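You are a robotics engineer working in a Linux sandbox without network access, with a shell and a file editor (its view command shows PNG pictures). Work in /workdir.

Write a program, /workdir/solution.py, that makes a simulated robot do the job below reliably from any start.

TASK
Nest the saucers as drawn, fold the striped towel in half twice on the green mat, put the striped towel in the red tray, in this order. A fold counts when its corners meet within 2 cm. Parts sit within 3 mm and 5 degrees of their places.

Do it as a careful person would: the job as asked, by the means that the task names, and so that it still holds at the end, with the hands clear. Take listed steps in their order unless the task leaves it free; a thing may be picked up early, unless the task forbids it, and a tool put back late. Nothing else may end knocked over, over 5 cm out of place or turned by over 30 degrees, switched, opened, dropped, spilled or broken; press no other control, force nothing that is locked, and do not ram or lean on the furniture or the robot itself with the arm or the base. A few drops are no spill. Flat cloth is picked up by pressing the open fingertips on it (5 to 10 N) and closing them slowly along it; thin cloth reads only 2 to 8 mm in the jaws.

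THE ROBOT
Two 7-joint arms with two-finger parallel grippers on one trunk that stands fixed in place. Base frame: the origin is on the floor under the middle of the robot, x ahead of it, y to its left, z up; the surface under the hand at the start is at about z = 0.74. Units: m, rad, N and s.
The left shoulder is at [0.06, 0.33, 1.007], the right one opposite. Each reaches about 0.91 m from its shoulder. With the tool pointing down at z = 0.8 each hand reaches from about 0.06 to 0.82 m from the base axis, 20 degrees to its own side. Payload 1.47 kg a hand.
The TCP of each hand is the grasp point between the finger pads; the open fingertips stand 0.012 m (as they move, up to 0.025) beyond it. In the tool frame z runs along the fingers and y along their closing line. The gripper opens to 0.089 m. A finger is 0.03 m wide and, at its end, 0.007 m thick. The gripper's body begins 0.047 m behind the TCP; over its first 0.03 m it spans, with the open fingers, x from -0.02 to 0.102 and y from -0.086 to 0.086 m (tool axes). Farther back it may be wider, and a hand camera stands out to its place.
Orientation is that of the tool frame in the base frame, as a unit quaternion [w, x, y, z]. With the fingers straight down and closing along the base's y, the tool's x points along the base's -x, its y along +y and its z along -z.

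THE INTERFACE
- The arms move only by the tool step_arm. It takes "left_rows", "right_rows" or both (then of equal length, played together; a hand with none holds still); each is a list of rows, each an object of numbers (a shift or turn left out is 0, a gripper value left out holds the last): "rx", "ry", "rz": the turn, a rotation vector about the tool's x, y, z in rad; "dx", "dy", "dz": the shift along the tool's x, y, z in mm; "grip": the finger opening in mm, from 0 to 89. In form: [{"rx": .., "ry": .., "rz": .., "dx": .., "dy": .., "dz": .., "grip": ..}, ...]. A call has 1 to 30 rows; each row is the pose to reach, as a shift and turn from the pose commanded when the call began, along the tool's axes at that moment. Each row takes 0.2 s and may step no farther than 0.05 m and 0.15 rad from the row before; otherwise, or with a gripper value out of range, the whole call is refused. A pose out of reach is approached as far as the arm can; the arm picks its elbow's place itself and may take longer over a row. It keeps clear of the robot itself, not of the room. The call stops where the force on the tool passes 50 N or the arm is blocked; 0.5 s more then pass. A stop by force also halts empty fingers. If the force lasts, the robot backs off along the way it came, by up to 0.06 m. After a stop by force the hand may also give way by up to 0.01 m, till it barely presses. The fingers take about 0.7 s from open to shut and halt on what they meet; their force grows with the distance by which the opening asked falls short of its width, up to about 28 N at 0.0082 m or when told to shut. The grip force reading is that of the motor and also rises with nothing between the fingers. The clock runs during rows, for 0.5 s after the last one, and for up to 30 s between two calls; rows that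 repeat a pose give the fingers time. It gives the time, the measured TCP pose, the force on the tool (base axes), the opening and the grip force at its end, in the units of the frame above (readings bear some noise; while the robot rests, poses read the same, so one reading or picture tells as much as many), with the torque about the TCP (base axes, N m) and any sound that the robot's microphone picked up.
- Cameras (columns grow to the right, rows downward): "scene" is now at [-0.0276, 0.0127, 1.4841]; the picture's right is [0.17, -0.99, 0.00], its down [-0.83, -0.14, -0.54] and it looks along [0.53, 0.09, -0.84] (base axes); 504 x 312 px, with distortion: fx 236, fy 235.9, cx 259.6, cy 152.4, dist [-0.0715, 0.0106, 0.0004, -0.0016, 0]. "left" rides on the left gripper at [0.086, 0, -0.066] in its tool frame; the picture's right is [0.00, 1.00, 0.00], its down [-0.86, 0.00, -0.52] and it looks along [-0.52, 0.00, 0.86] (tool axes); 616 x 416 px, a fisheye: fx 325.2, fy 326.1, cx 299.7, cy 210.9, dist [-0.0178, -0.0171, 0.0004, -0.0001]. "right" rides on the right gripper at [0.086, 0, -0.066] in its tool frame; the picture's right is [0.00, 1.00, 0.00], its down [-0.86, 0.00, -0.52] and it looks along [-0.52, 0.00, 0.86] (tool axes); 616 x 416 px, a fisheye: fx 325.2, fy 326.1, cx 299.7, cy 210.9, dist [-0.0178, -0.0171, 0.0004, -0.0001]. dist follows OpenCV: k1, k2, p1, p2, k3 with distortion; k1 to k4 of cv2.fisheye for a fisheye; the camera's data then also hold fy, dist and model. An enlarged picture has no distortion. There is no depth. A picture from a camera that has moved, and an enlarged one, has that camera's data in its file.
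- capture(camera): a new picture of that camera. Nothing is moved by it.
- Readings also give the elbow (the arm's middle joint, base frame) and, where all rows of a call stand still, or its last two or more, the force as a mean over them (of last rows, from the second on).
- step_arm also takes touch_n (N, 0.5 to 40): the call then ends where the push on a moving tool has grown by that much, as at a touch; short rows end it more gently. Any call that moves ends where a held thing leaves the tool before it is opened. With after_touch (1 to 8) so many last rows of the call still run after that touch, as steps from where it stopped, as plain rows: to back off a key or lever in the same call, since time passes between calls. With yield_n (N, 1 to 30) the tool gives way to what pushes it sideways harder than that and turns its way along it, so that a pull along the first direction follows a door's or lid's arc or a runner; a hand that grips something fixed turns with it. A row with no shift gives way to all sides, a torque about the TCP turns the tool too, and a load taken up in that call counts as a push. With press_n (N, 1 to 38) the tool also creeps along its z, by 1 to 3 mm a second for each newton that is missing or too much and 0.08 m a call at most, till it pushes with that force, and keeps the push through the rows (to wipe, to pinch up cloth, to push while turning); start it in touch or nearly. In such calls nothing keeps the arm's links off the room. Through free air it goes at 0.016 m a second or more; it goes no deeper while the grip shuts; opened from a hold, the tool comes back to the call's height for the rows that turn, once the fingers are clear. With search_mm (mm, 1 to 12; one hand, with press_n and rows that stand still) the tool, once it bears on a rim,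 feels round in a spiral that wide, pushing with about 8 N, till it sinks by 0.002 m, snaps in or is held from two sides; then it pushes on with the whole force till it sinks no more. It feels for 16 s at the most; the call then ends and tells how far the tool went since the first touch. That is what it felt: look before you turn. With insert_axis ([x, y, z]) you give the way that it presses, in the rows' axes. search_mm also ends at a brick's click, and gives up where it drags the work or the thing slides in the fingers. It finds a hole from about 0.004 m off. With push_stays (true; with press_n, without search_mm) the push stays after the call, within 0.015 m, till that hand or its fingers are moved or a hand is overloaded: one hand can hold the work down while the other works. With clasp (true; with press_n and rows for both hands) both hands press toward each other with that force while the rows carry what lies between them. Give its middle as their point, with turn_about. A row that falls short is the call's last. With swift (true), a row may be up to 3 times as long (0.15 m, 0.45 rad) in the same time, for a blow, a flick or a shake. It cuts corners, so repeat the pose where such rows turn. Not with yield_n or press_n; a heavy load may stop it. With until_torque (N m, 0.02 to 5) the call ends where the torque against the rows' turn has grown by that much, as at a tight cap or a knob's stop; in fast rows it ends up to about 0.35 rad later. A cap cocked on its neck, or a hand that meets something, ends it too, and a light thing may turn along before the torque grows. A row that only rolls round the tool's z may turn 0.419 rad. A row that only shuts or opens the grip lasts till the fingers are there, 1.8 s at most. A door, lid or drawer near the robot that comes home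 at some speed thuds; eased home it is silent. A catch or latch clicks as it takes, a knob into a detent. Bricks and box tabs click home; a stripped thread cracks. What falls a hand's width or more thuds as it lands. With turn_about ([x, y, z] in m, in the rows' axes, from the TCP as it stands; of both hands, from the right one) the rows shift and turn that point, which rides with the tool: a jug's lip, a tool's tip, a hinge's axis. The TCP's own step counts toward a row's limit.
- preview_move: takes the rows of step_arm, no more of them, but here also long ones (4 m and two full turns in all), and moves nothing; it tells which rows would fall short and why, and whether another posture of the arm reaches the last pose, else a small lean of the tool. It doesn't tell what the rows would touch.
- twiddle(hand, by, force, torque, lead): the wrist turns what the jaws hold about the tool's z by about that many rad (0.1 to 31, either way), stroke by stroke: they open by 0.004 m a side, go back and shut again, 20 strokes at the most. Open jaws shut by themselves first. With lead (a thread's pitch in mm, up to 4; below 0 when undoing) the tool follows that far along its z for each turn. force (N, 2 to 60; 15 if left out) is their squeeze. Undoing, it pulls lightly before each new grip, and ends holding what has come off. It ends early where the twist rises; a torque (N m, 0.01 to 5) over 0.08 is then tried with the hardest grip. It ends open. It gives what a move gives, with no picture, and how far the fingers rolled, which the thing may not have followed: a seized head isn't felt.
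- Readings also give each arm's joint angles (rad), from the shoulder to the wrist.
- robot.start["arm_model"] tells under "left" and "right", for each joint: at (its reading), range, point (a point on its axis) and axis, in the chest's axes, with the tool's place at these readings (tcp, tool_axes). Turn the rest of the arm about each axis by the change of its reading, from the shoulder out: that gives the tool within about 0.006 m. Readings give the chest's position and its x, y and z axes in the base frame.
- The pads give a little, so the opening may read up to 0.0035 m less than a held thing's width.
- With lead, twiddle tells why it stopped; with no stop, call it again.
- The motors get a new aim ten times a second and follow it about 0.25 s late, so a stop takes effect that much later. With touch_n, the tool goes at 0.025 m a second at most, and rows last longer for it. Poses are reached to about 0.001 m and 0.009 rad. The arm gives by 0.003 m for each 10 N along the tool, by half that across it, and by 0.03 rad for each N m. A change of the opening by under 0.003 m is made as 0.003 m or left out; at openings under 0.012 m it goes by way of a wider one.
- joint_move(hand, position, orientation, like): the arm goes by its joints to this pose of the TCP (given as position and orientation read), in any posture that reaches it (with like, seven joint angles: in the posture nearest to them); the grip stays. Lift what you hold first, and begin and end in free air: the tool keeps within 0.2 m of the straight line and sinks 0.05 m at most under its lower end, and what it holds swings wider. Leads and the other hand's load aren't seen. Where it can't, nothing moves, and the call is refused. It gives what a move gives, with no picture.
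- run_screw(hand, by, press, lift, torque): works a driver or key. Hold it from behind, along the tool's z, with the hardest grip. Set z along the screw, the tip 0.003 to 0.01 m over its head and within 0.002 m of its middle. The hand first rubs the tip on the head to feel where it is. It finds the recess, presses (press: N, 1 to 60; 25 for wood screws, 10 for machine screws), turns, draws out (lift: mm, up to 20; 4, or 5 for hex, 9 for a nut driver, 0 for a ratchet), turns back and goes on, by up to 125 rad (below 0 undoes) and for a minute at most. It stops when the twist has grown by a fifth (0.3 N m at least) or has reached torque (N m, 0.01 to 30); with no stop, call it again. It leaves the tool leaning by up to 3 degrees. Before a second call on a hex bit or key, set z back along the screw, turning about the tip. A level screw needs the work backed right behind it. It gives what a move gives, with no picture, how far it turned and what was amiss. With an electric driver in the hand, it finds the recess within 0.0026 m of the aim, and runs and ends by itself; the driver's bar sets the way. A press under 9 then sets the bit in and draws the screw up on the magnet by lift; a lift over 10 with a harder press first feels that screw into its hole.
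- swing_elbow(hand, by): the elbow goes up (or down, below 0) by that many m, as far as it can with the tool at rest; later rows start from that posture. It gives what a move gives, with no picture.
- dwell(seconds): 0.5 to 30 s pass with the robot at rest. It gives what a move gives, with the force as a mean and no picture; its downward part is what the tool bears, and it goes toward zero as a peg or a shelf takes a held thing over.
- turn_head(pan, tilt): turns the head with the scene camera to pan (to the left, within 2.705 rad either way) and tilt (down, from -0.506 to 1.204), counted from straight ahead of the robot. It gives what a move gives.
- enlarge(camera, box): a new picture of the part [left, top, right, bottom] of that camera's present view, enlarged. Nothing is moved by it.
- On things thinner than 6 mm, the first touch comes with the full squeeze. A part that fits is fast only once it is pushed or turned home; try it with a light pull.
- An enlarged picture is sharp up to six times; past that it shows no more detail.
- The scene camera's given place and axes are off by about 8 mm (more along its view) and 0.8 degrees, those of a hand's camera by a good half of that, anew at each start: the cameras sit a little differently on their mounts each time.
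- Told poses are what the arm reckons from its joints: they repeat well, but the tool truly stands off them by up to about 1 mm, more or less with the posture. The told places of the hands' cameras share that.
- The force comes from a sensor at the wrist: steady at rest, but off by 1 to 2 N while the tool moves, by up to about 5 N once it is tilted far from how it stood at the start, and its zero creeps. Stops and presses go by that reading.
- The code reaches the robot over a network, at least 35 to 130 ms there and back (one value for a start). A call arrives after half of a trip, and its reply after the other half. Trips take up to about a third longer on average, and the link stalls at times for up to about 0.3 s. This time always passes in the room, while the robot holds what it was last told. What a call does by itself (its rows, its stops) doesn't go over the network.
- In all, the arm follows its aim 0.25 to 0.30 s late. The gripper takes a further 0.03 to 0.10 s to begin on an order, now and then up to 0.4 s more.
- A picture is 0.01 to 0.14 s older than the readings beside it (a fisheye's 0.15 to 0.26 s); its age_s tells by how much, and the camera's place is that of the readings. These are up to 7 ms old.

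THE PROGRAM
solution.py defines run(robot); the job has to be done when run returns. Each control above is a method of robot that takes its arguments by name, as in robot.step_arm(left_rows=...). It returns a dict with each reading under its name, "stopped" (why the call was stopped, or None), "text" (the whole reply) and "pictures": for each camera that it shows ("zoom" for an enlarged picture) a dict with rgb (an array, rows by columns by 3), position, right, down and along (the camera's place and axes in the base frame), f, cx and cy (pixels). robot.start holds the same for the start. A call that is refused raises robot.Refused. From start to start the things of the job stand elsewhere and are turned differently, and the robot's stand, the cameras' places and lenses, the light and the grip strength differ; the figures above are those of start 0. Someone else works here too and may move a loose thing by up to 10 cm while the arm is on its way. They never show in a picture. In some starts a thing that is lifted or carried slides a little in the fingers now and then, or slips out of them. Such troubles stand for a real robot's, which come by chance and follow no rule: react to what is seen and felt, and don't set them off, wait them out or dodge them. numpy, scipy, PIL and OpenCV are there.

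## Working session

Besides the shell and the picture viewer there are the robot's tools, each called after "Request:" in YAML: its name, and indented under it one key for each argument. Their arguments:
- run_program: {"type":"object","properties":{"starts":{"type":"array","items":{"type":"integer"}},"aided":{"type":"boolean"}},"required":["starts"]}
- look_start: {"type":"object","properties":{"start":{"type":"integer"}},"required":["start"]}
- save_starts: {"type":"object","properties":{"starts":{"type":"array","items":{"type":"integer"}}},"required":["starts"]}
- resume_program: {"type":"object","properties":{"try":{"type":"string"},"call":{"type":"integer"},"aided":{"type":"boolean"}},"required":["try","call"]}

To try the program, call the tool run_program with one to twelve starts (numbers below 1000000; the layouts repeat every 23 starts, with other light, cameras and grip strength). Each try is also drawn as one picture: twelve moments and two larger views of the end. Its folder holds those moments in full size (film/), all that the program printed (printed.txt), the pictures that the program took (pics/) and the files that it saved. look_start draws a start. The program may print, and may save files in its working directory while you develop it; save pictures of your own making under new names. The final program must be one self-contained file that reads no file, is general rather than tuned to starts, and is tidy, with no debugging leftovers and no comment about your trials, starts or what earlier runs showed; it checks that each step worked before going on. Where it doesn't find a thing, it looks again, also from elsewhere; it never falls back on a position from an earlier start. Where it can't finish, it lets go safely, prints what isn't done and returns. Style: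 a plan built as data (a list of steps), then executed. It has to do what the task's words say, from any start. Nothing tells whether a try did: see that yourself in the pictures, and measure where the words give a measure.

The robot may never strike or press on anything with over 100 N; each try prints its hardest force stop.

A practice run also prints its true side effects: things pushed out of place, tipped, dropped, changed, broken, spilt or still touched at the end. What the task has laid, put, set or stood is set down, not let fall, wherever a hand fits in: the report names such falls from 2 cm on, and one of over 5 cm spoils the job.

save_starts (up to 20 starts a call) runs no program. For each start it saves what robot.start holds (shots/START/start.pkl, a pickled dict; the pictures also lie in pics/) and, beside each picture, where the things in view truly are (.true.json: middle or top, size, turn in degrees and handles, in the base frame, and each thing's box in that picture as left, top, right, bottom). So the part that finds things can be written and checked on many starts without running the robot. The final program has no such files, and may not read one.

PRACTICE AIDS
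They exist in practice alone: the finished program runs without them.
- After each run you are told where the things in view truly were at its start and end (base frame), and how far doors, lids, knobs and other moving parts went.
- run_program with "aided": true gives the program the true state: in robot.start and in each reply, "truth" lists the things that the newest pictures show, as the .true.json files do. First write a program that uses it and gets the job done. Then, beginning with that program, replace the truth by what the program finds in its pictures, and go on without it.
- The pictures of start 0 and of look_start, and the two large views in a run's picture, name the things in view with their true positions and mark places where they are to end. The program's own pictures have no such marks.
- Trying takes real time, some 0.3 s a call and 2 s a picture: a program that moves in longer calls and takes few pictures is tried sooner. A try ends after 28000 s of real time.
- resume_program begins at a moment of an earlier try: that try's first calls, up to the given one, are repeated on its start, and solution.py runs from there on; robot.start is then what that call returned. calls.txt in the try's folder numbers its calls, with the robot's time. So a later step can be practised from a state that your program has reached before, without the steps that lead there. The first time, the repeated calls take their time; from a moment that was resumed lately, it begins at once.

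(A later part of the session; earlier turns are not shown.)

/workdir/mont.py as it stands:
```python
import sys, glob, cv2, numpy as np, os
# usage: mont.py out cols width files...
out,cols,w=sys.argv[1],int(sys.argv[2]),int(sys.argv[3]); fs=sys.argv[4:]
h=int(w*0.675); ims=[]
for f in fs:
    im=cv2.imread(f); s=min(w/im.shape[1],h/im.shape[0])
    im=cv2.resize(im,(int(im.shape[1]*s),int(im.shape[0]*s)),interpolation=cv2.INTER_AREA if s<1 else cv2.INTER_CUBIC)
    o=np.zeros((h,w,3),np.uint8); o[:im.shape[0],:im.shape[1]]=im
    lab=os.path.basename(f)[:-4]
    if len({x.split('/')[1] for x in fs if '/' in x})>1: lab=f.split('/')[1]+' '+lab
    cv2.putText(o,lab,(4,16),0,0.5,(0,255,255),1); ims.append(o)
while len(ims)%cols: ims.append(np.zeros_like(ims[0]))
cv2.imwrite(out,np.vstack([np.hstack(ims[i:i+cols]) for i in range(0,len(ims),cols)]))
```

View /workdir/v_a.png

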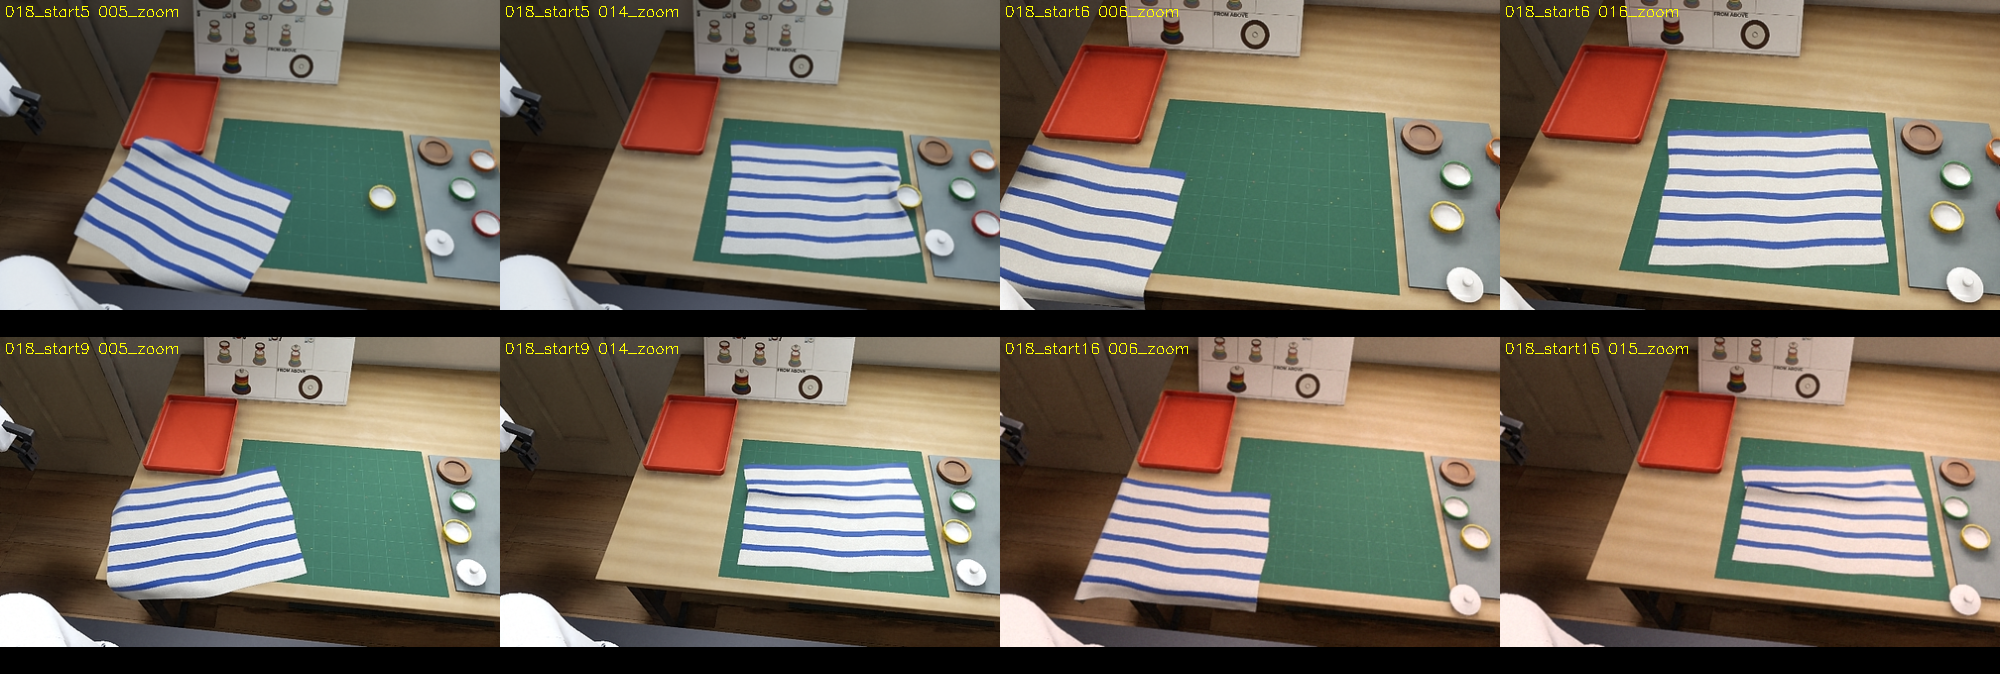

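```bash
cd /workdir; cat runs/018_start6/calls.txt | cut -c1-100; cat > dev/x1.py <<'E'
import numpy as np, cv2, builtins
from scipy.spatial.transform import Rotation as Rot
np.set_printoptions(precision=4,suppress=True,linewidth=200)
_LOG=open('log.txt','w')
def print(*a): builtins.print(*a,file=_LOG,flush=True)
PI=np.pi; UP=np.array([0,0,1.]); HANDS=('left','right')
def Rq(q): return Rot.from_quat([q[1],q[2],q[3],q[0]]).as_matrix()
def down(yaw=0,lean=(0,0)):
    return Rot.from_rotvec([lean[1],-lean[0],0]).as_matrix()@Rot.from_euler('z',yaw).as_matrix()@np.diag([-1.,1,-1])
def tip(g): return float(np.interp(g,[0,6,15,30,45,60,75,89],[.0242,.0249,.0253,.0249,.0235,.0211,.0172,.0122]))
def unit(v):
    v=np.array([v[0],v[1],0.]); return v/np.linalg.norm(v)
def ang(v): return np.arctan2(v[1],v[0])
def at(p,z): return np.array([p[0],p[1],z])
def yaw_cam(h,d):
    a=ang(d)-PI; mid=2.57 if h=='left' else -2.5
    return a+2*PI*np.round((mid-a)/(2*PI))
class X:
    def __init__(s,robot):
        s.r=robot; s.T={}; s.upd(robot.start)
    def upd(s,r):
        if 'left_position' in r: s.st=r
        for t in r.get('truth',[]): s.T[t['name']]=t
        return r
    def pos(s,h): return np.array(s.st[h+'_position'])
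    def R(s,h): return Rq(s.st[h+'_orientation'])
    def state(s,h):
        R=s.R(h); z=R[:,2]; n=np.hypot(z[0],z[1]); lean=z[:2]/max(n,1e-9)*np.arctan2(n,-z[2])
        Q=down(0,lean)@np.diag([-1.,1,-1]); cam=Q.T@R[:,0]
        return s.pos(h),yaw_cam(h,cam),lean
    def rows(s,h,pts,grip=None):
        p0,R0=s.pos(h),s.R(h); out=[]
        for p,yaw,lean in pts:
            d=R0.T@(np.array(p)-p0); rv=Rot.from_matrix(R0.T@down(yaw,lean)).as_rotvec()
            row=dict(zip(('dx','dy','dz','rx','ry','rz'),map(float,np.r_[d*1000,rv])))
            if grip is not None: row['grip']=float(grip)
            out.append(row)
        return out
    def go(s,G,step=0.04,grip=None,tag='',**k):
        A={};B={};n=1
        for h,g in G.items():
            a=s.state(h); g=list(g)+[None]*(3-len(g))
            b=[np.array(g[i],float) if g[i] is not None else a[i] for i in range(3)]
            if g[1] is not None and g[2] is None: b[2]=np.zeros(2)
            A[h],B[h]=a,b
            n=max(n,int(max(np.linalg.norm(b[0]-a[0])/step,(abs(b[1]-a[1])+np.linalg.norm(b[2]-a[2]))/0.135))+1)
        m=22 if max(abs(B[h][1]-A[h][1]) for h in G)>2.9 else 30
        for i0 in range(0,n,m):
            ts=[(i+1)/n for i in range(i0,min(n,i0+m))]
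            r=s.call(tag,**{h+'_rows':s.rows(h,[[a+(b-a)*t for a,b in zip(A[h],B[h])] for t in ts],grip) for h in G},**k)
        return r
    def path(s,P,tag='',grip=None,**k): return s.call(tag,**{h+'_rows':s.rows(h,P[h],grip) for h in P},**k)
    def call(s,tag='',**k):
        r=s.upd(s.r.step_arm(**k))
        for h in HANDS:
            if h+'_rows' in k:
                print(f"{r['time']:.1f}",tag,h,r[h+'_position'],'F',r[h+'_ft_force'],'T',r[h+'_torque'],'op',r[h+'_opening'],r[h+'_finger_force'],r['stopped'] or '')
        std=('time','left_','right_','chest','head pan','left joints allow','right joints allow')
        for l in r['text'].split('\n'):
            if not l.startswith(std): print('    #',tag,l[:200])
        return r
    def cap(s,c): return s.upd(s.r.capture(camera=c))['pictures'][c]
    def zoom(s,c,box): return s.upd(s.r.enlarge(camera=c,box=box))['pictures']['zoom']
def mat(x): return np.array(x.T['green mat']['top'])
def look(x,tag=None):
    x.zoom('scene',[130,70,390,235]); t=x.T['striped towel']; c=np.array(t['own_corners'])
    if tag:
        d=np.linalg.norm(c[:,None]-c[None],axis=2)*1000
        print('NOTE',tag,np.round((c-mat(x))*1000).astype(int).tolist(),'L%.0f R%.0f F%.0f N%.0f max%.0f'%(d[0,1],d[2,3],d[0,3],d[1,2],d.max()),'open',t.get('lies_open'),'top',t['top_z'])
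    return c
def rise(x,hands,dz=0.08,**k): x.go({h:(x.pos(h)+UP*dz,) for h in hands},**{'step':0.025,**k})
def park(x,yl=None,yr=None):
    x.go({'left':([0.4,0.5,1.0],yl,(0,0)),'right':([0.4,-0.5,1.0],yr,(0,0))})
def setdown(x,G,g,F,z=0.742):
    x.go({h:(at(p,0.83),y) for h,(p,y) in G.items()},grip=g)
    x.go({h:(at(p,z+tip(g)+0.003),y) for h,(p,y) in G.items()},step=0.02)
    x.call('press',**{h+'_rows':[{}]*5 for h in G},press_n=F)
def slide(x,G,E,g=89,F=6,step=0.02):
    setdown(x,G,g,F)
    x.go({h:(at(p,x.pos(h)[2]),y) for h,(p,y) in E.items()},step=step,press_n=F,tag='slide')
    rise(x,G)
def close(x,hands,g,F,dg=3.1):
    gs=list(np.arange(g-dg,10,-dg))+[6,0,0]
    for i in range(0,len(gs),30): x.call('close',**{h+'_rows':[{'grip':float(a)} for a in gs[i:i+30]] for h in hands},press_n=F)
E
cat > dev/e13.py <<'E'
def run(robot):
    x=X(robot); x.cap('scene')
    c=look(x,'flat'); FL,NL,NR,FR=c; o=c.mean(0)
    u=unit(FL+NL-FR-NR); e=np.array([u[1],-u[0],0])
    yl,yr=yaw_cam('left',u),yaw_cam('right',-u)
    park(x,yl,yr)
    slide(x,{'left':(o+u*0.08,yl),'right':(o-u*0.08,yr)},{'left':(o+u*0.072,yl),'right':(o-u*0.072,yr)},step=0.001)
    x.cap('left');x.cap('right')
    park(x); look(x,'arch')
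    yl,yr=yaw_cam('left',e),yaw_cam('right',-e)
    park(x,yl,yr)
    G={'left':(o+e*0.115,yl),'right':(o-e*0.115,yr)}
    setdown(x,G,70,7); x.cap('left');x.cap('right')
    x.call('close',**{h+'_rows':[{'grip':float(a)} for a in np.arange(67,35,-3.1)] for h in G},press_n=7)
    x.cap('left');x.cap('right')
    close(x,G,36,7)
    x.cap('left');x.cap('right'); look(x,'pinched')
    rise(x,G,0.21,step=0.012,grip=0,tag='close lift'); look(x,'hang'); x.cap('left');x.cap('right')
E
cat dev/x1.py dev/e13.py > solution.py
cat > show.sh <<'E'
for d in $(ls -d runs/* | tail -${1:-1}); do echo $d; grep -E "${2:-#|close|NOTE}" $d/log.txt | cut -c1-230; done
E
```

```text
1 0.8 s step_arm
2 4.0 s step_arm
3 5.1 s turn_head
4 5.2 s capture
5 5.3 s enlarge
6 9.9 s step_arm
7 11.3 s step_arm
8 12.9 s step_arm
9 17.8 s step_arm
10 19.0 s step_arm
11 23.1 s step_arm
12 23.2 s enlarge
```

Request:
resume_program:
  try: "018_start6"
  call: 15
  aided: true

```text
refused: call: 1 to 12 in that try
```

```bash
cd /workdir; sh show.sh; d=$(ls -d runs/* | tail -1); python3 mont.py v_a.png 4 500 $(ls $d/pics/*.png | tail -13)
```

```text
runs/018_start9
NOTE start [[-14, 533, -32], [-244, 456, -63], [-174, 53, 2], [111, 145, 4]] ang 18 14 open 0.99 top 0.744
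NOTE dragged [[108, 225, 1], [-169, 203, 1], [-143, -217, 2], [153, -195, 4]] ang 4 5 open 1.0 top 0.763
```

View /workdir/v_a.png

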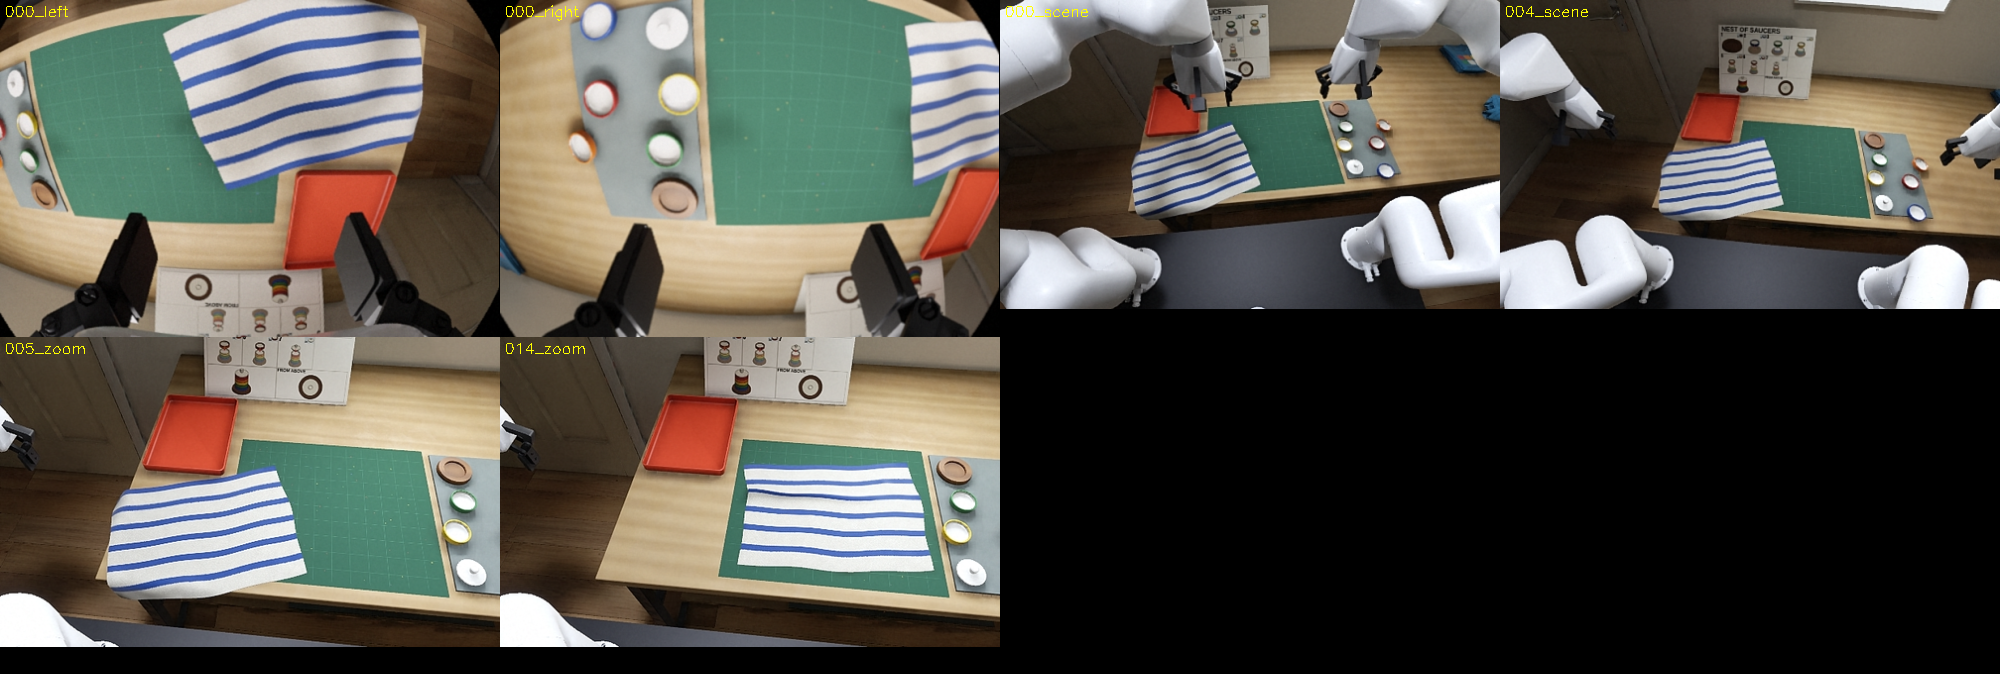

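Request:
resume_program:
  try: "018_start6"
  call: 12
  aided: true

```text
start 6: the program ran to its end; ended at 81 s after 31 calls; force stops 0; side effects: brush towel is still touched; picture: runs/019_start6/film.png
truly, at the start (base frame, m): blue mixing saucer middle [0.29, -0.413, 0.753], turned 78.0 degrees; green mixing saucer middle [0.463, -0.311, 0.755], turned -106.0 degrees; yellow mixing saucer middle [0.37, -0.28, 0.755], turned -143.0 degrees; orange mixing saucer middle [0.528, -0.409, 0.754], turned 123.0 degrees; red mixing saucer middle [0.392, -0.403, 0.755], turned 78.0 degrees; saucer lid middle [0.248, -0.294, 0.76], turned 140.0 degrees; striped towel middle [0.306, 0.424, 0.728], its own corners [[0.482, 0.558, 0.664], [0.184, 0.556, 0.632], [0.178, 0.246, 0.684], [0.431, 0.212, 0.744]], 78% lying open; green mat top [0.425, 0.05, 0.74], turned -90.0 degrees; linen tray top [0.625, 0.425, 0.744], turned -90.0 degrees; saucer board middle [0.425, -0.305, 0.743], turned -90.0 degrees; saucer stand middle [0.555, -0.257, 0.753], turned -90.0 degrees; red tray middle [0.625, 0.425, 0.752], turned -90.0 degrees
truly, at the end (base frame, m): blue mixing saucer middle [0.29, -0.413, 0.753], turned 78.0 degrees; green mixing saucer middle [0.463, -0.311, 0.755], turned -106.0 degrees; yellow mixing saucer middle [0.37, -0.28, 0.755], turned -143.0 degrees; orange mixing saucer middle [0.528, -0.409, 0.754], turned 123.0 degrees; red mixing saucer middle [0.392, -0.403, 0.755], turned 78.0 degrees; saucer lid middle [0.248, -0.294, 0.76], turned 140.0 degrees; striped towel middle [0.41, 0.053, 0.875], its own corners [[0.574, 0.065, 0.801], [0.28, 0.051, 0.773], [0.261, 0.043, 0.771], [0.554, 0.059, 0.77]], 10% lying open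; linen tray top [0.625, 0.425, 0.744], turned -90.0 degrees; saucer stand middle [0.555, -0.257, 0.753], turned -90.0 degrees; saucer leaflet middle [0.879, 0.215, 0.873], turned -90.0 degrees; saucer board middle [0.425, -0.305, 0.743], turned -90.0 degrees; red tray middle [0.625, 0.425, 0.752], turned -90.0 degrees
```

```bash
cd /workdir; sh show.sh 1 "#|close|NOTE|slide|press"; d=$(ls -d runs/* | tail -1); python3 mont.py v_a.png 4 450 $(ls $d/pics/*.png | tail -13)
```

```text
runs/019_start6
NOTE flat [[108, 221, 1], [-186, 191, 1], [-144, -224, 2], [150, -199, 4]] L296 R295 F422 N417 max515 open 1.0 top 0.744
39.0 press left [0.3993, 0.1266, 0.7535] F [-0.8, -0.1, 4.9] T [0.01, 0.07, 0.02] op 0.0892 0.9 
39.0 press right [0.4156, -0.032, 0.7528] F [-1.9, -2.0, 7.5] T [-0.04, 0.2, 0.0] op 0.0892 0.7 
41.2 slide left [0.4002, 0.1204, 0.7537] F [-0.3, 2.5, 5.4] T [0.01, 0.01, -0.01] op 0.0888 0.5 
41.2 slide right [0.4149, -0.0247, 0.7528] F [-0.1, -2.4, 6.2] T [0.0, 0.1, 0.03] op 0.0892 0.5 
NOTE arch [[108, 216, 1], [-181, 187, 1], [-141, -224, 2], [150, -193, 4]] L290 R293 F411 N413 max506 open 0.99 top 0.748
64.9 press left [0.5224, 0.0583, 0.7598] F [-2.6, 1.3, 7.4] T [0.09, 0.0, 0.02] op 0.0708 1.9 
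64.9 press right [0.2919, 0.0375, 0.7595] F [-0.4, -1.4, 7.3] T [-0.13, -0.01, -0.02] op 0.0708 2.3 
68.1 close left [0.5239, 0.0571, 0.7659] F [0.1, -0.7, 7.1] T [0.07, -0.02, -0.02] op 0.036 0.7 
68.1 close right [0.2925, 0.0385, 0.7654] F [0.6, -1.6, 9.0] T [-0.15, 0.0, -0.02] op 0.0364 2.6 
76.1 close left [0.5228, 0.0566, 0.766] F [-0.5, -1.9, 5.9] T [-0.01, 0.0, 0.01] op 0.0036 27.6 
76.1 close right [0.2928, 0.0381, 0.766] F [1.9, -0.7, 5.4] T [-0.03, 0.0, 0.0] op 0.0072 5.6 
NOTE pinched [[122, 185, 1], [-177, 162, 1], [-148, -194, 2], [149, -166, 4]] L300 R298 F352 N357 max465 open 0.87 top 0.758
80.7 close lift left [0.5221, 0.0585, 0.9722] F [-1.0, 0.0, -0.1] T [0.03, -0.02, 0.01] op 0.0036 27.7 
80.7 close lift right [0.2929, 0.0379, 0.9725] F [0.5, -0.1, -0.1] T [0.03, -0.06, -0.01] op 0.0032 28.0 
NOTE hang [[150, 10, 62], [-145, -4, 33], [-164, -9, 30], [130, -3, 31]] L297 R294 F39 N20 max316 open 0.1 top 0.965
```

View /workdir/v_a.png

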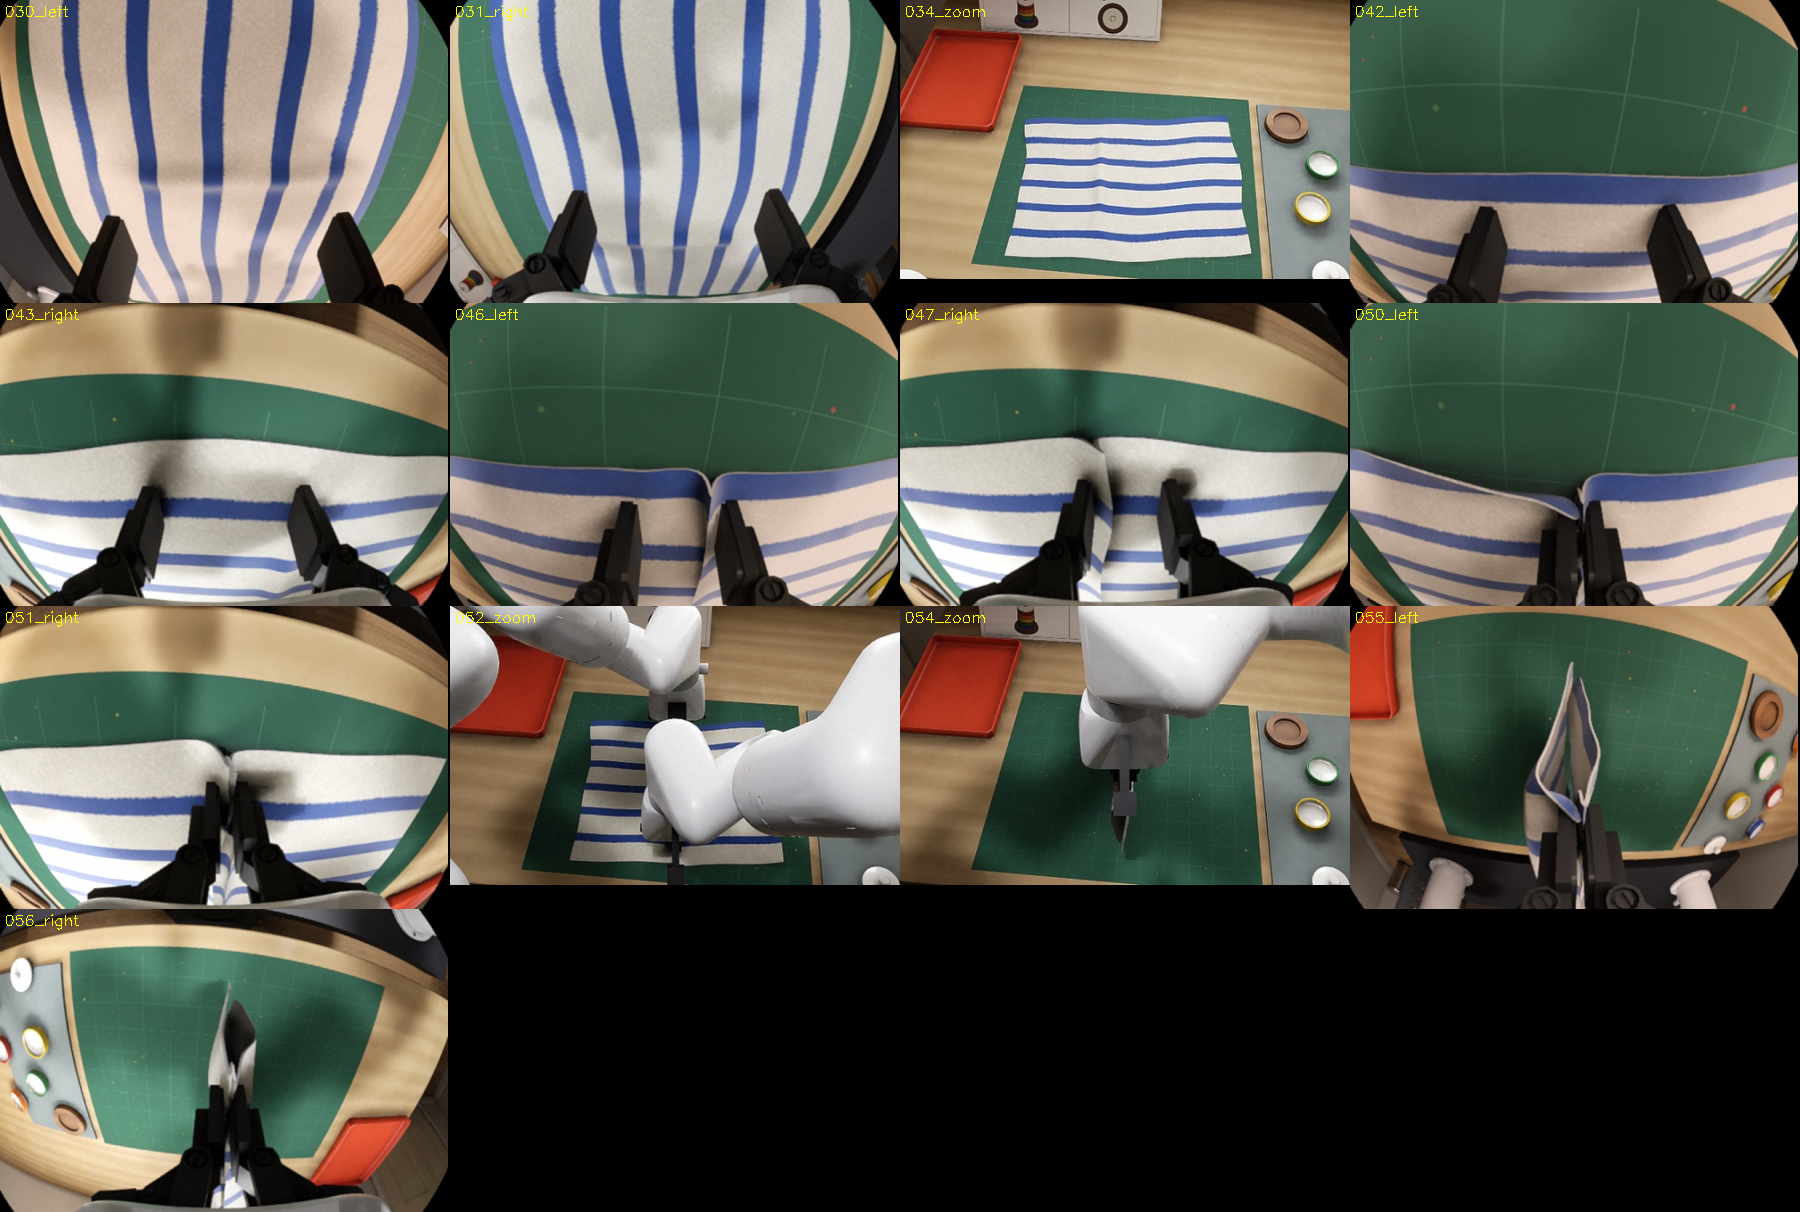

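```bash
cd /workdir; cat > dev/e14.py <<'E'
def run(robot):
    x=X(robot); x.cap('scene')
    c=look(x,'flat'); FL,NL,NR,FR=c
    u=unit(FL+NL-FR-NR); e=np.array([u[1],-u[0],0])
    yl,yr=yaw_cam('left',e),yaw_cam('right',-e)
    park(x,yl,yr)
    for s,g,F in TESTS:
        FL,NL,NR,FR=c
        u=unit(FL+NL-FR-NR); e=np.array([u[1],-u[0],0])
        yl,yr=yaw_cam('left',e),yaw_cam('right',-e)
        G={'left':((FL+FR)/2+u*s/1000-e*0.025,yl),'right':((NL+NR)/2+u*s/1000+e*0.025,yr)}
        setdown(x,G,g,F); close(x,G,g,F)
        o=[x.st[h+'_opening'] for h in G]
        rise(x,G,0.04,step=0.01,grip=0)
        c=look(x); FL,NL,NR,FR=c
        a=[((x.pos(h)-R)@u-(L-x.pos(h))@u)/2*1000 for h,L,R in(('left',FL,FR),('right',NL,NR))]
        print('NOTE s',s,'g',g,'F',F,'apex',np.round(a,1),'op',o,[(x.st[h+'_opening'],x.st[h+'_finger_force']) for h in G],'top',x.T['striped towel']['top_z'])
        x.zoom('left',[190,200,410,350])
        rise(x,G,-0.036,step=0.01); x.call('open',**{h+'_rows':[{'grip':40}]*2 for h in G}); rise(x,G,0.05)
        FL,NL,NR,FR=look(x)
        k=1 if s<=0 else -1
        A,B=(FL,NL) if k>0 else (FR,NR)
        G={'left':(A-u*k*0.05-e*0.04,yl),'right':(B-u*k*0.05+e*0.04,yr)}
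        slide(x,G,{h:(p+u*k*0.05,y) for h,(p,y) in G.items()},g=30,step=0.01)
        FL,NL,NR,FR=look(x); A,B=(FL,NL) if k<0 else (FR,NR)
        G={'left':(A+u*k*0.05-e*0.04,yl),'right':(B+u*k*0.05+e*0.04,yr)}
        slide(x,G,{h:(p-u*k*0.02,y) for h,(p,y) in G.items()},g=30,step=0.01)
        c=look(x,'reflat')
    park(x); look(x)
TESTS=[(0,30,7),(-55,30,7),(65,24,7),(-115,36,7),(110,30,7)]
E
cat dev/x1.py dev/e14.py > solution.py
```

```text
(no output)
```

Request:
resume_program:
  try: "018_start6"
  call: 12
  aided: true

```text
start 6: the program ran to its end; ended at 223 s after 121 calls; force stops 2, the hardest at 54 N; side effects: none; picture: runs/020_start6/film.png
truly, at the start (base frame, m): blue mixing saucer middle [0.29, -0.413, 0.753], turned 78.0 degrees; green mixing saucer middle [0.463, -0.311, 0.755], turned -106.0 degrees; yellow mixing saucer middle [0.37, -0.28, 0.755], turned -143.0 degrees; orange mixing saucer middle [0.528, -0.409, 0.754], turned 123.0 degrees; red mixing saucer middle [0.392, -0.403, 0.755], turned 78.0 degrees; saucer lid middle [0.248, -0.294, 0.76], turned 140.0 degrees; striped towel middle [0.306, 0.424, 0.728], its own corners [[0.482, 0.558, 0.664], [0.184, 0.556, 0.632], [0.178, 0.246, 0.684], [0.431, 0.212, 0.744]], 78% lying open; green mat top [0.425, 0.05, 0.74], turned -90.0 degrees; linen tray top [0.625, 0.425, 0.744], turned -90.0 degrees; saucer board middle [0.425, -0.305, 0.743], turned -90.0 degrees; saucer stand middle [0.555, -0.257, 0.753], turned -90.0 degrees; red tray middle [0.625, 0.425, 0.752], turned -90.0 degrees
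truly, at the end (base frame, m): blue mixing saucer middle [0.29, -0.413, 0.753], turned 78.0 degrees; green mixing saucer middle [0.463, -0.311, 0.755], turned -106.0 degrees; yellow mixing saucer middle [0.37, -0.28, 0.755], turned -143.0 degrees; orange mixing saucer middle [0.528, -0.409, 0.754], turned 123.0 degrees; red mixing saucer middle [0.392, -0.403, 0.755], turned 78.0 degrees; saucer lid middle [0.248, -0.294, 0.76], turned 140.0 degrees; striped towel middle [0.417, 0.065, 0.741], its own corners [[0.551, 0.29, 0.741], [0.255, 0.266, 0.741], [0.285, -0.152, 0.742], [0.582, -0.128, 0.743]], 100% lying open; green mat top [0.425, 0.05, 0.74], turned -90.0 degrees; linen tray top [0.625, 0.425, 0.744], turned -90.0 degrees; saucer board middle [0.425, -0.305, 0.743], turned -90.0 degrees; red tray middle [0.625, 0.425, 0.752], turned -90.0 degrees; saucer stand middle [0.555, -0.257, 0.753], turned -90.0 degrees
```

```bash
cd /workdir; sh show.sh 1 "#|NOTE"; d=$(ls -d runs/* | tail -1); python3 mont.py v_a.png 3 450 $(ls $d/pics/*zoom.png | tail -26 | awk 'NR%5==2||NR==26')
```

```text
runs/020_start6
NOTE flat [[108, 221, 1], [-186, 191, 1], [-144, -224, 2], [150, -199, 4]] L296 R295 F422 N417 max515 open 1.0 top 0.744
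NOTE s 0 g 30 F 7 apex [3.2 0. ] op [0.0, 0.0024] [(0.0, 0.1), (0.0024, 27.5)] top 0.793
NOTE reflat [[111, 236, 1], [-187, 210, 1], [-150, -210, 2], [143, -184, 3]] L299 R294 F421 N422 max517 open 1.0 top 0.744
    #  stopped in row 3 (left hand): the held thing left the tool; the commanded pose is now the measured one
NOTE s -55 g 30 F 7 apex [-53.3 -57.6] op [0.0, 0.0] [(0.0, 16.7), (0.0, 19.8)] top 0.749
    #  stops so far: 1, the hardest at 54 N
    #  stopped in row 4 (right hand): the force on the tool passed its limit at 54 N (the readings are from after the stop); the commanded pose is now the measured one
    # open stops so far: 1, the hardest at 54 N
    #  stops so far: 1, the hardest at 54 N
    #  stops so far: 1, the hardest at 54 N
    #  stops so far: 1, the hardest at 54 N
    # press stops so far: 1, the hardest at 54 N
    # slide stops so far: 1, the hardest at 54 N
    #  stops so far: 1, the hardest at 54 N
    #  stops so far: 1, the hardest at 54 N
    #  stops so far: 1, the hardest at 54 N
    # press stops so far: 1, the hardest at 54 N
    # slide stops so far: 1, the hardest at 54 N
    #  stops so far: 1, the hardest at 54 N
NOTE reflat [[111, 261, 1], [-187, 235, 1], [-150, -185, 2], [145, -158, 3]] L299 R296 F420 N422 max517 open 1.0 top 0.744
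    #  stops so far: 1, the hardest at 54 N
    #  stops so far: 1, the hardest at 54 N
    # press stops so far: 1, the hardest at 54 N
    # close stops so far: 1, the hardest at 54 N
    #  stops so far: 1, the hardest at 54 N
NOTE s 65 g 24 F 7 apex [66.5 64.2] op [0.0, 0.0] [(0.0, 18.5), (0.0, 0.0)] top 0.748
    #  stops so far: 1, the hardest at 54 N
    # open stops so far: 1, the hardest at 54 N
    #  stops so far: 1, the hardest at 54 N
    #  stops so far: 1, the hardest at 54 N
    #  stops so far: 1, the hardest at 54 N
    # press stops so far: 1, the hardest at 54 N
    # slide stops so far: 1, the hardest at 54 N
    #  stops so far: 1, the hardest at 54 N
    #  stops so far: 1, the hardest at 54 N
    #  stops so far: 1, the hardest at 54 N
    # press stops so far: 1, the hardest at 54 N
    # slide stops so far: 1, the hardest at 54 N
    #  stops so far: 1, the hardest at 54 N
NOTE reflat [[114, 237, 1], [-180, 211, 1], [-147, -209, 2], [150, -182, 4]] L295 R298 F421 N421 max517 open 1.0 top 0.744
    #  stops so far: 1, the hardest at 54 N
    #  stops so far: 1, the hardest at 54 N
    # press stops so far: 1, the hardest at 54 N
    # close stops so far: 1, the hardest at 54 N
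    #  stops so far: 1, the hardest at 54 N
    #  stopped in row 4 (left hand): the held thing left the tool; the commanded pose is now the measured one
NOTE s -115 g 36 F 7 apex [-105.4 -117.8] op [0.0, 0.0008] [(0.0, 14.1), (0.0008, 23.3)] top 0.772
    #  stops so far: 2, the hardest at 54 N
    #  stopped in row 4 (right hand): the force on the tool passed its limit at 50 N (the readings are from after the stop); the commanded pose is now the measured one
    # open stops so far: 2, the hardest at 54 N
    #  stops so far: 2, the hardest at 54 N
    #  stops so far: 2, the hardest at 54 N
    #  stops so far: 2, the hardest at 54 N
    # press stops so far: 2, the hardest at 54 N
    # slide stops so far: 2, the hardest at 54 N
    #  stops so far: 2, the hardest at 54 N
    #  stops so far: 2, the hardest at 54 N
    #  stops so far: 2, the hardest at 54 N
    # press stops so far: 2, the hardest at 54 N
    # slide stops so far: 2, the hardest at 54 N
    #  stops so far: 2, the hardest at 54 N
NOTE reflat [[121, 256, 1], [-177, 233, 1], [-147, -185, 2], [148, -164, 4]] L299 R296 F421 N419 max516 open 1.0 top 0.744
    #  stops so far: 2, the hardest at 54 N
    #  stops so far: 2, the hardest at 54 N
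    # press stops so far: 2, the hardest at 54 N
    # close stops so far: 2, the hardest at 54 N
    #  stops so far: 2, the hardest at 54 N
NOTE s 110 g 30 F 7 apex [115.1  99.7] op [0.002, 0.0] [(0.002, 27.4), (0.0, 13.1)] top 0.787
    #  stops so far: 2, the hardest at 54 N
    # open stops so far: 2, the hardest at 54 N
    #  stops so far: 2, the hardest at 54 N
    #  stops so far: 2, the hardest at 54 N
    #  stops so far: 2, the hardest at 54 N
    # press stops so far: 2, the hardest at 54 N
    # slide stops so far: 2, the hardest at 54 N
    #  stops so far: 2, the hardest at 54 N
    #  stops so far: 2, the hardest at 54 N
    #  stops so far: 2, the hardest at 54 N
    # press stops so far: 2, the hardest at 54 N
    # slide stops so far: 2, the hardest at 54 N
    #  stops so far: 2, the hardest at 54 N
NOTE reflat [[126, 240, 1], [-170, 216, 1], [-140, -202, 2], [157, -178, 3]] L297 R298 F419 N419 max516 open 1.0 top 0.744
    #  stops so far: 2, the hardest at 54 N
```

View /workdir/v_a.png

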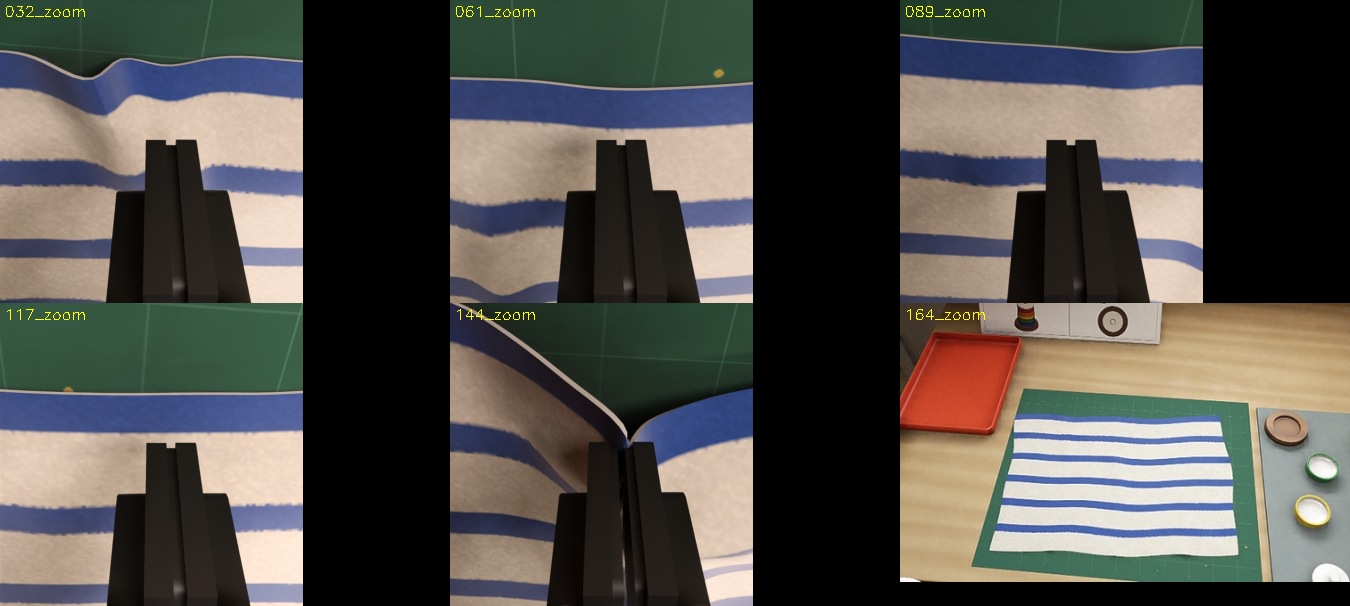

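```bash
cd /workdir; sed -i "s/'right joints allow')/'right joints allow','stops so far')/" dev/x1.py
cat >> dev/x1.py <<'E'
def frame(c,axis):
    # returns corners (a0,a1,b0,b1): a = left hand's edge, b = right hand's edge; 0 = minus side, 1 = plus side
    FL,NL,NR,FR=c
    return (FR,FL,NR,NL) if axis=='x' else (NL,FL,NR,FR)
def reflat(x,axis,k0=1):
    for k in (k0,-k0):
        a0,a1,b0,b1=frame(look(x),axis); u=unit(a1+b1-a0-b0); e=unit(a0+a1-b0-b1)
        A,B=(a1,b1) if k>0 else (a0,b0); half=0.21 if axis=='x' else 0.15
        goal=(mat(x)-(A+B)/2)@u*k+half+(0.03 if k==k0 else 0)
        G={'left':(A-u*k*0.035-e*0.04,yaw_cam('left',e)),'right':(B-u*k*0.035+e*0.04,yaw_cam('right',-e))}
        slide(x,G,{h:(p+u*k*max(goal,0.01),y) for h,(p,y) in G.items()},g=30,step=0.015)
E
cat > dev/e15.py <<'E'
def run(robot):
    x=X(robot); x.cap('scene')
    for axis in 'xy':
        c=look(x,'flat'); a0,a1,b0,b1=frame(c,axis); e=unit(a0+a1-b0-b1)
        park(x,yaw_cam('left',e),yaw_cam('right',-e))
        for s,g,F,dg in TESTS:
            a0,a1,b0,b1=frame(c,axis); u=unit(a1+b1-a0-b0); e=unit(a0+a1-b0-b1)
            G={'left':((a0+a1)/2+u*s/1000-e*0.025,yaw_cam('left',e)),'right':((b0+b1)/2+u*s/1000+e*0.025,yaw_cam('right',-e))}
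            setdown(x,G,g,F); close(x,G,g,F,dg)
            o=[x.st[h+'_opening'] for h in G]
            x.go({h:(at(x.pos(h),0.81),) for h in G},step=0.01,grip=0)
            a0,a1,b0,b1=frame(look(x),axis)
            a=[((x.pos(h)-R)@u-(L-x.pos(h))@u)/2*1000 for h,L,R in(('left',a1,a0),('right',b1,b0))]
            print('NOTE',axis,'s',s,'g',g,'F',F,dg,'apex',np.round(a,1),'op',o,[(x.st[h+'_opening'],x.st[h+'_finger_force']) for h in G],'top',x.T['striped towel']['top_z'])
            x.go({h:(at(x.pos(h),0.775),) for h in G},step=0.01); x.call('open',**{h+'_rows':[{'grip':40}]*2 for h in G}); rise(x,G,0.05)
            reflat(x,axis); c=look(x)
    park(x); look(x,'end')
TESTS=[(0,44,7,3.1),(-4,44,7,3.1),(4,44,7,3.1),(-8,44,7,3.1),(8,44,7,3.1),(-14,44,7,3.1),(14,44,7,3.1),(0,44,7,7),(0,44,10,3.1),(0,44,5,3.1),(0,50,7,3.1),(0,38,7,3.1)]
E
cat dev/x1.py dev/e15.py > solution.py
```

```text
(no output)
```

Request:
resume_program:
  try: "018_start6"
  call: 12
  aided: true

```text
start 6: the program ran to its end; ended at 953 s after 537 calls; force stops 0; side effects: none; picture: runs/021_start6/film.png
truly, at the start (base frame, m): blue mixing saucer middle [0.29, -0.413, 0.753], turned 78.0 degrees; green mixing saucer middle [0.463, -0.311, 0.755], turned -106.0 degrees; yellow mixing saucer middle [0.37, -0.28, 0.755], turned -143.0 degrees; orange mixing saucer middle [0.528, -0.409, 0.754], turned 123.0 degrees; red mixing saucer middle [0.392, -0.403, 0.755], turned 78.0 degrees; saucer lid middle [0.248, -0.294, 0.76], turned 140.0 degrees; striped towel middle [0.306, 0.424, 0.728], its own corners [[0.482, 0.558, 0.664], [0.184, 0.556, 0.632], [0.178, 0.246, 0.684], [0.431, 0.212, 0.744]], 78% lying open; green mat top [0.425, 0.05,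 0.74], turned -90.0 degrees; linen tray top [0.625, 0.425, 0.744], turned -90.0 degrees; saucer board middle [0.425, -0.305, 0.743], turned -90.0 degrees; saucer stand middle [0.555, -0.257, 0.753], turned -90.0 degrees; red tray middle [0.625, 0.425, 0.752], turned -90.0 degrees
truly, at the end (base frame, m): blue mixing saucer middle [0.29, -0.413, 0.753], turned 78.0 degrees; green mixing saucer middle [0.463, -0.311, 0.755], turned -106.0 degrees; yellow mixing saucer middle [0.37, -0.28, 0.755], turned -143.0 degrees; orange mixing saucer middle [0.528, -0.409, 0.754], turned 123.0 degrees; red mixing saucer middle [0.392, -0.403, 0.755], turned 78.0 degrees; saucer lid middle [0.248, -0.294, 0.76], turned 140.0 degrees; striped towel middle [0.421, 0.059, 0.741], its own corners [[0.551, 0.29, 0.741], [0.255, 0.257, 0.741], [0.295, -0.161, 0.742], [0.59, -0.129, 0.744]], 100% lying open; green mat top [0.425, 0.05, 0.74], turned -90.0 degrees; linen tray top [0.625, 0.425, 0.744], turned -90.0 degrees; saucer board middle [0.425, -0.305, 0.743], turned -90.0 degrees; red tray middle [0.625, 0.425, 0.752], turned -90.0 degrees; saucer stand middle [0.555, -0.257, 0.753], turned -90.0 degrees
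```

```bash
cd /workdir; sh show.sh 1 "#|NOTE"
```

```text
runs/021_start6
NOTE flat [[108, 221, 1], [-186, 191, 1], [-144, -224, 2], [150, -199, 4]] L296 R295 F422 N417 max515 open 1.0 top 0.744
NOTE x s 0 g 44 F 7 3.1 apex [-2.5  0.9] op [0.0024, 0.0024] [(0.0024, 27.1), (0.0024, 27.8)] top 0.795
NOTE x s -4 g 44 F 7 3.1 apex [-2.4  0.4] op [0.0024, 0.0068] [(0.0024, 25.3), (0.0024, 26.1)] top 0.796
NOTE x s 4 g 44 F 7 3.1 apex [-1.5  0.5] op [0.0028, 0.0024] [(0.0028, 10.0), (0.0024, 21.3)] top 0.797
NOTE x s -8 g 44 F 7 3.1 apex [-1.3 -0.4] op [0.0064, 0.0024] [(0.0024, 27.7), (0.0024, 23.7)] top 0.794
NOTE x s 8 g 44 F 7 3.1 apex [13.3  0.2] op [0.0024, 0.0024] [(0.0024, 24.1), (0.0024, 28.1)] top 0.795
NOTE x s -14 g 44 F 7 3.1 apex [-17.9 -14.3] op [0.0024, 0.0024] [(0.0024, 28.1), (0.0024, 25.8)] top 0.796
NOTE x s 14 g 44 F 7 3.1 apex [12.6 15.7] op [0.0024, 0.0024] [(0.0024, 27.3), (0.0024, 27.9)] top 0.795
NOTE x s 0 g 44 F 7 7 apex [-1.4 -0.9] op [0.0028, 0.004] [(0.0024, 13.3), (0.0024, 23.2)] top 0.797
NOTE x s 0 g 44 F 10 3.1 apex [-1.5  6. ] op [0.0024, 0.006] [(0.0024, 23.9), (0.0024, 27.9)] top 0.792
NOTE x s 0 g 44 F 5 3.1 apex [-2.8 -0.9] op [0.0024, 0.0024] [(0.0024, 28.2), (0.0024, 25.6)] top 0.797
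NOTE x s 0 g 50 F 7 3.1 apex [-1.6 -6.8] op [0.0024, 0.0024] [(0.0024, 28.0), (0.0024, 28.1)] top 0.795
NOTE x s 0 g 38 F 7 3.1 apex [-2.7  1.2] op [0.0024, 0.0024] [(0.0024, 27.8), (0.0024, 27.7)] top 0.796
NOTE flat [[147, 215, 1], [-151, 210, 1], [-148, -211, 2], [150, -204, 4]] L298 R298 F419 N421 max518 open 1.0 top 0.744
NOTE y s 0 g 44 F 7 3.1 apex [ 1.5 -1.1] op [0.0024, 0.0024] [(0.0024, 24.4), (0.0024, 27.9)] top 0.797
NOTE y s -4 g 44 F 7 3.1 apex [ 1.4 -1.2] op [0.0028, 0.0024] [(0.0028, 12.0), (0.0024, 10.6)] top 0.797
NOTE y s 4 g 44 F 7 3.1 apex [ 1.3 -1. ] op [0.0024, 0.0024] [(0.0024, 28.2), (0.0024, 27.7)] top 0.797
NOTE y s -8 g 44 F 7 3.1 apex [-15.8   0.3] op [0.0024, 0.0068] [(0.0024, 28.1), (0.002, 27.8)] top 0.797
NOTE y s 8 g 44 F 7 3.1 apex [0.7 0.6] op [0.0024, 0.008] [(0.0024, 23.5), (0.002, 27.6)] top 0.794
NOTE y s -14 g 44 F 7 3.1 apex [-14.7 -16.4] op [0.0024, 0.0024] [(0.0024, 28.0), (0.0024, 23.5)] top 0.797
NOTE y s 14 g 44 F 7 3.1 apex [24.  14.6] op [0.0024, 0.0024] [(0.0024, 27.5), (0.0024, 26.6)] top 0.796
NOTE y s 0 g 44 F 7 7 apex [ 1.9 -0.3] op [0.0024, 0.0024] [(0.0024, 28.6), (0.0024, 27.9)] top 0.797
NOTE y s 0 g 44 F 10 3.1 apex [ 1.6 -0.4] op [0.0024, 0.0028] [(0.0024, 23.7), (0.0024, 7.5)] top 0.799
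NOTE y s 0 g 44 F 5 3.1 apex [ 1.8 -0.7] op [0.0024, 0.0024] [(0.0024, 28.2), (0.0024, 27.8)] top 0.798
NOTE y s 0 g 50 F 7 3.1 apex [ 1.7 -0.7] op [0.0024, 0.0024] [(0.0024, 27.9), (0.0024, 28.2)] top 0.798
NOTE y s 0 g 38 F 7 3.1 apex [ 1.3 -0.3] op [0.0024, 0.0024] [(0.0024, 27.7), (0.0024, 28.4)] top 0.798
NOTE end [[126, 240, 1], [-170, 207, 1], [-130, -211, 2], [165, -179, 4]] L298 R297 F421 N420 max519 open 1.0 top 0.745
```

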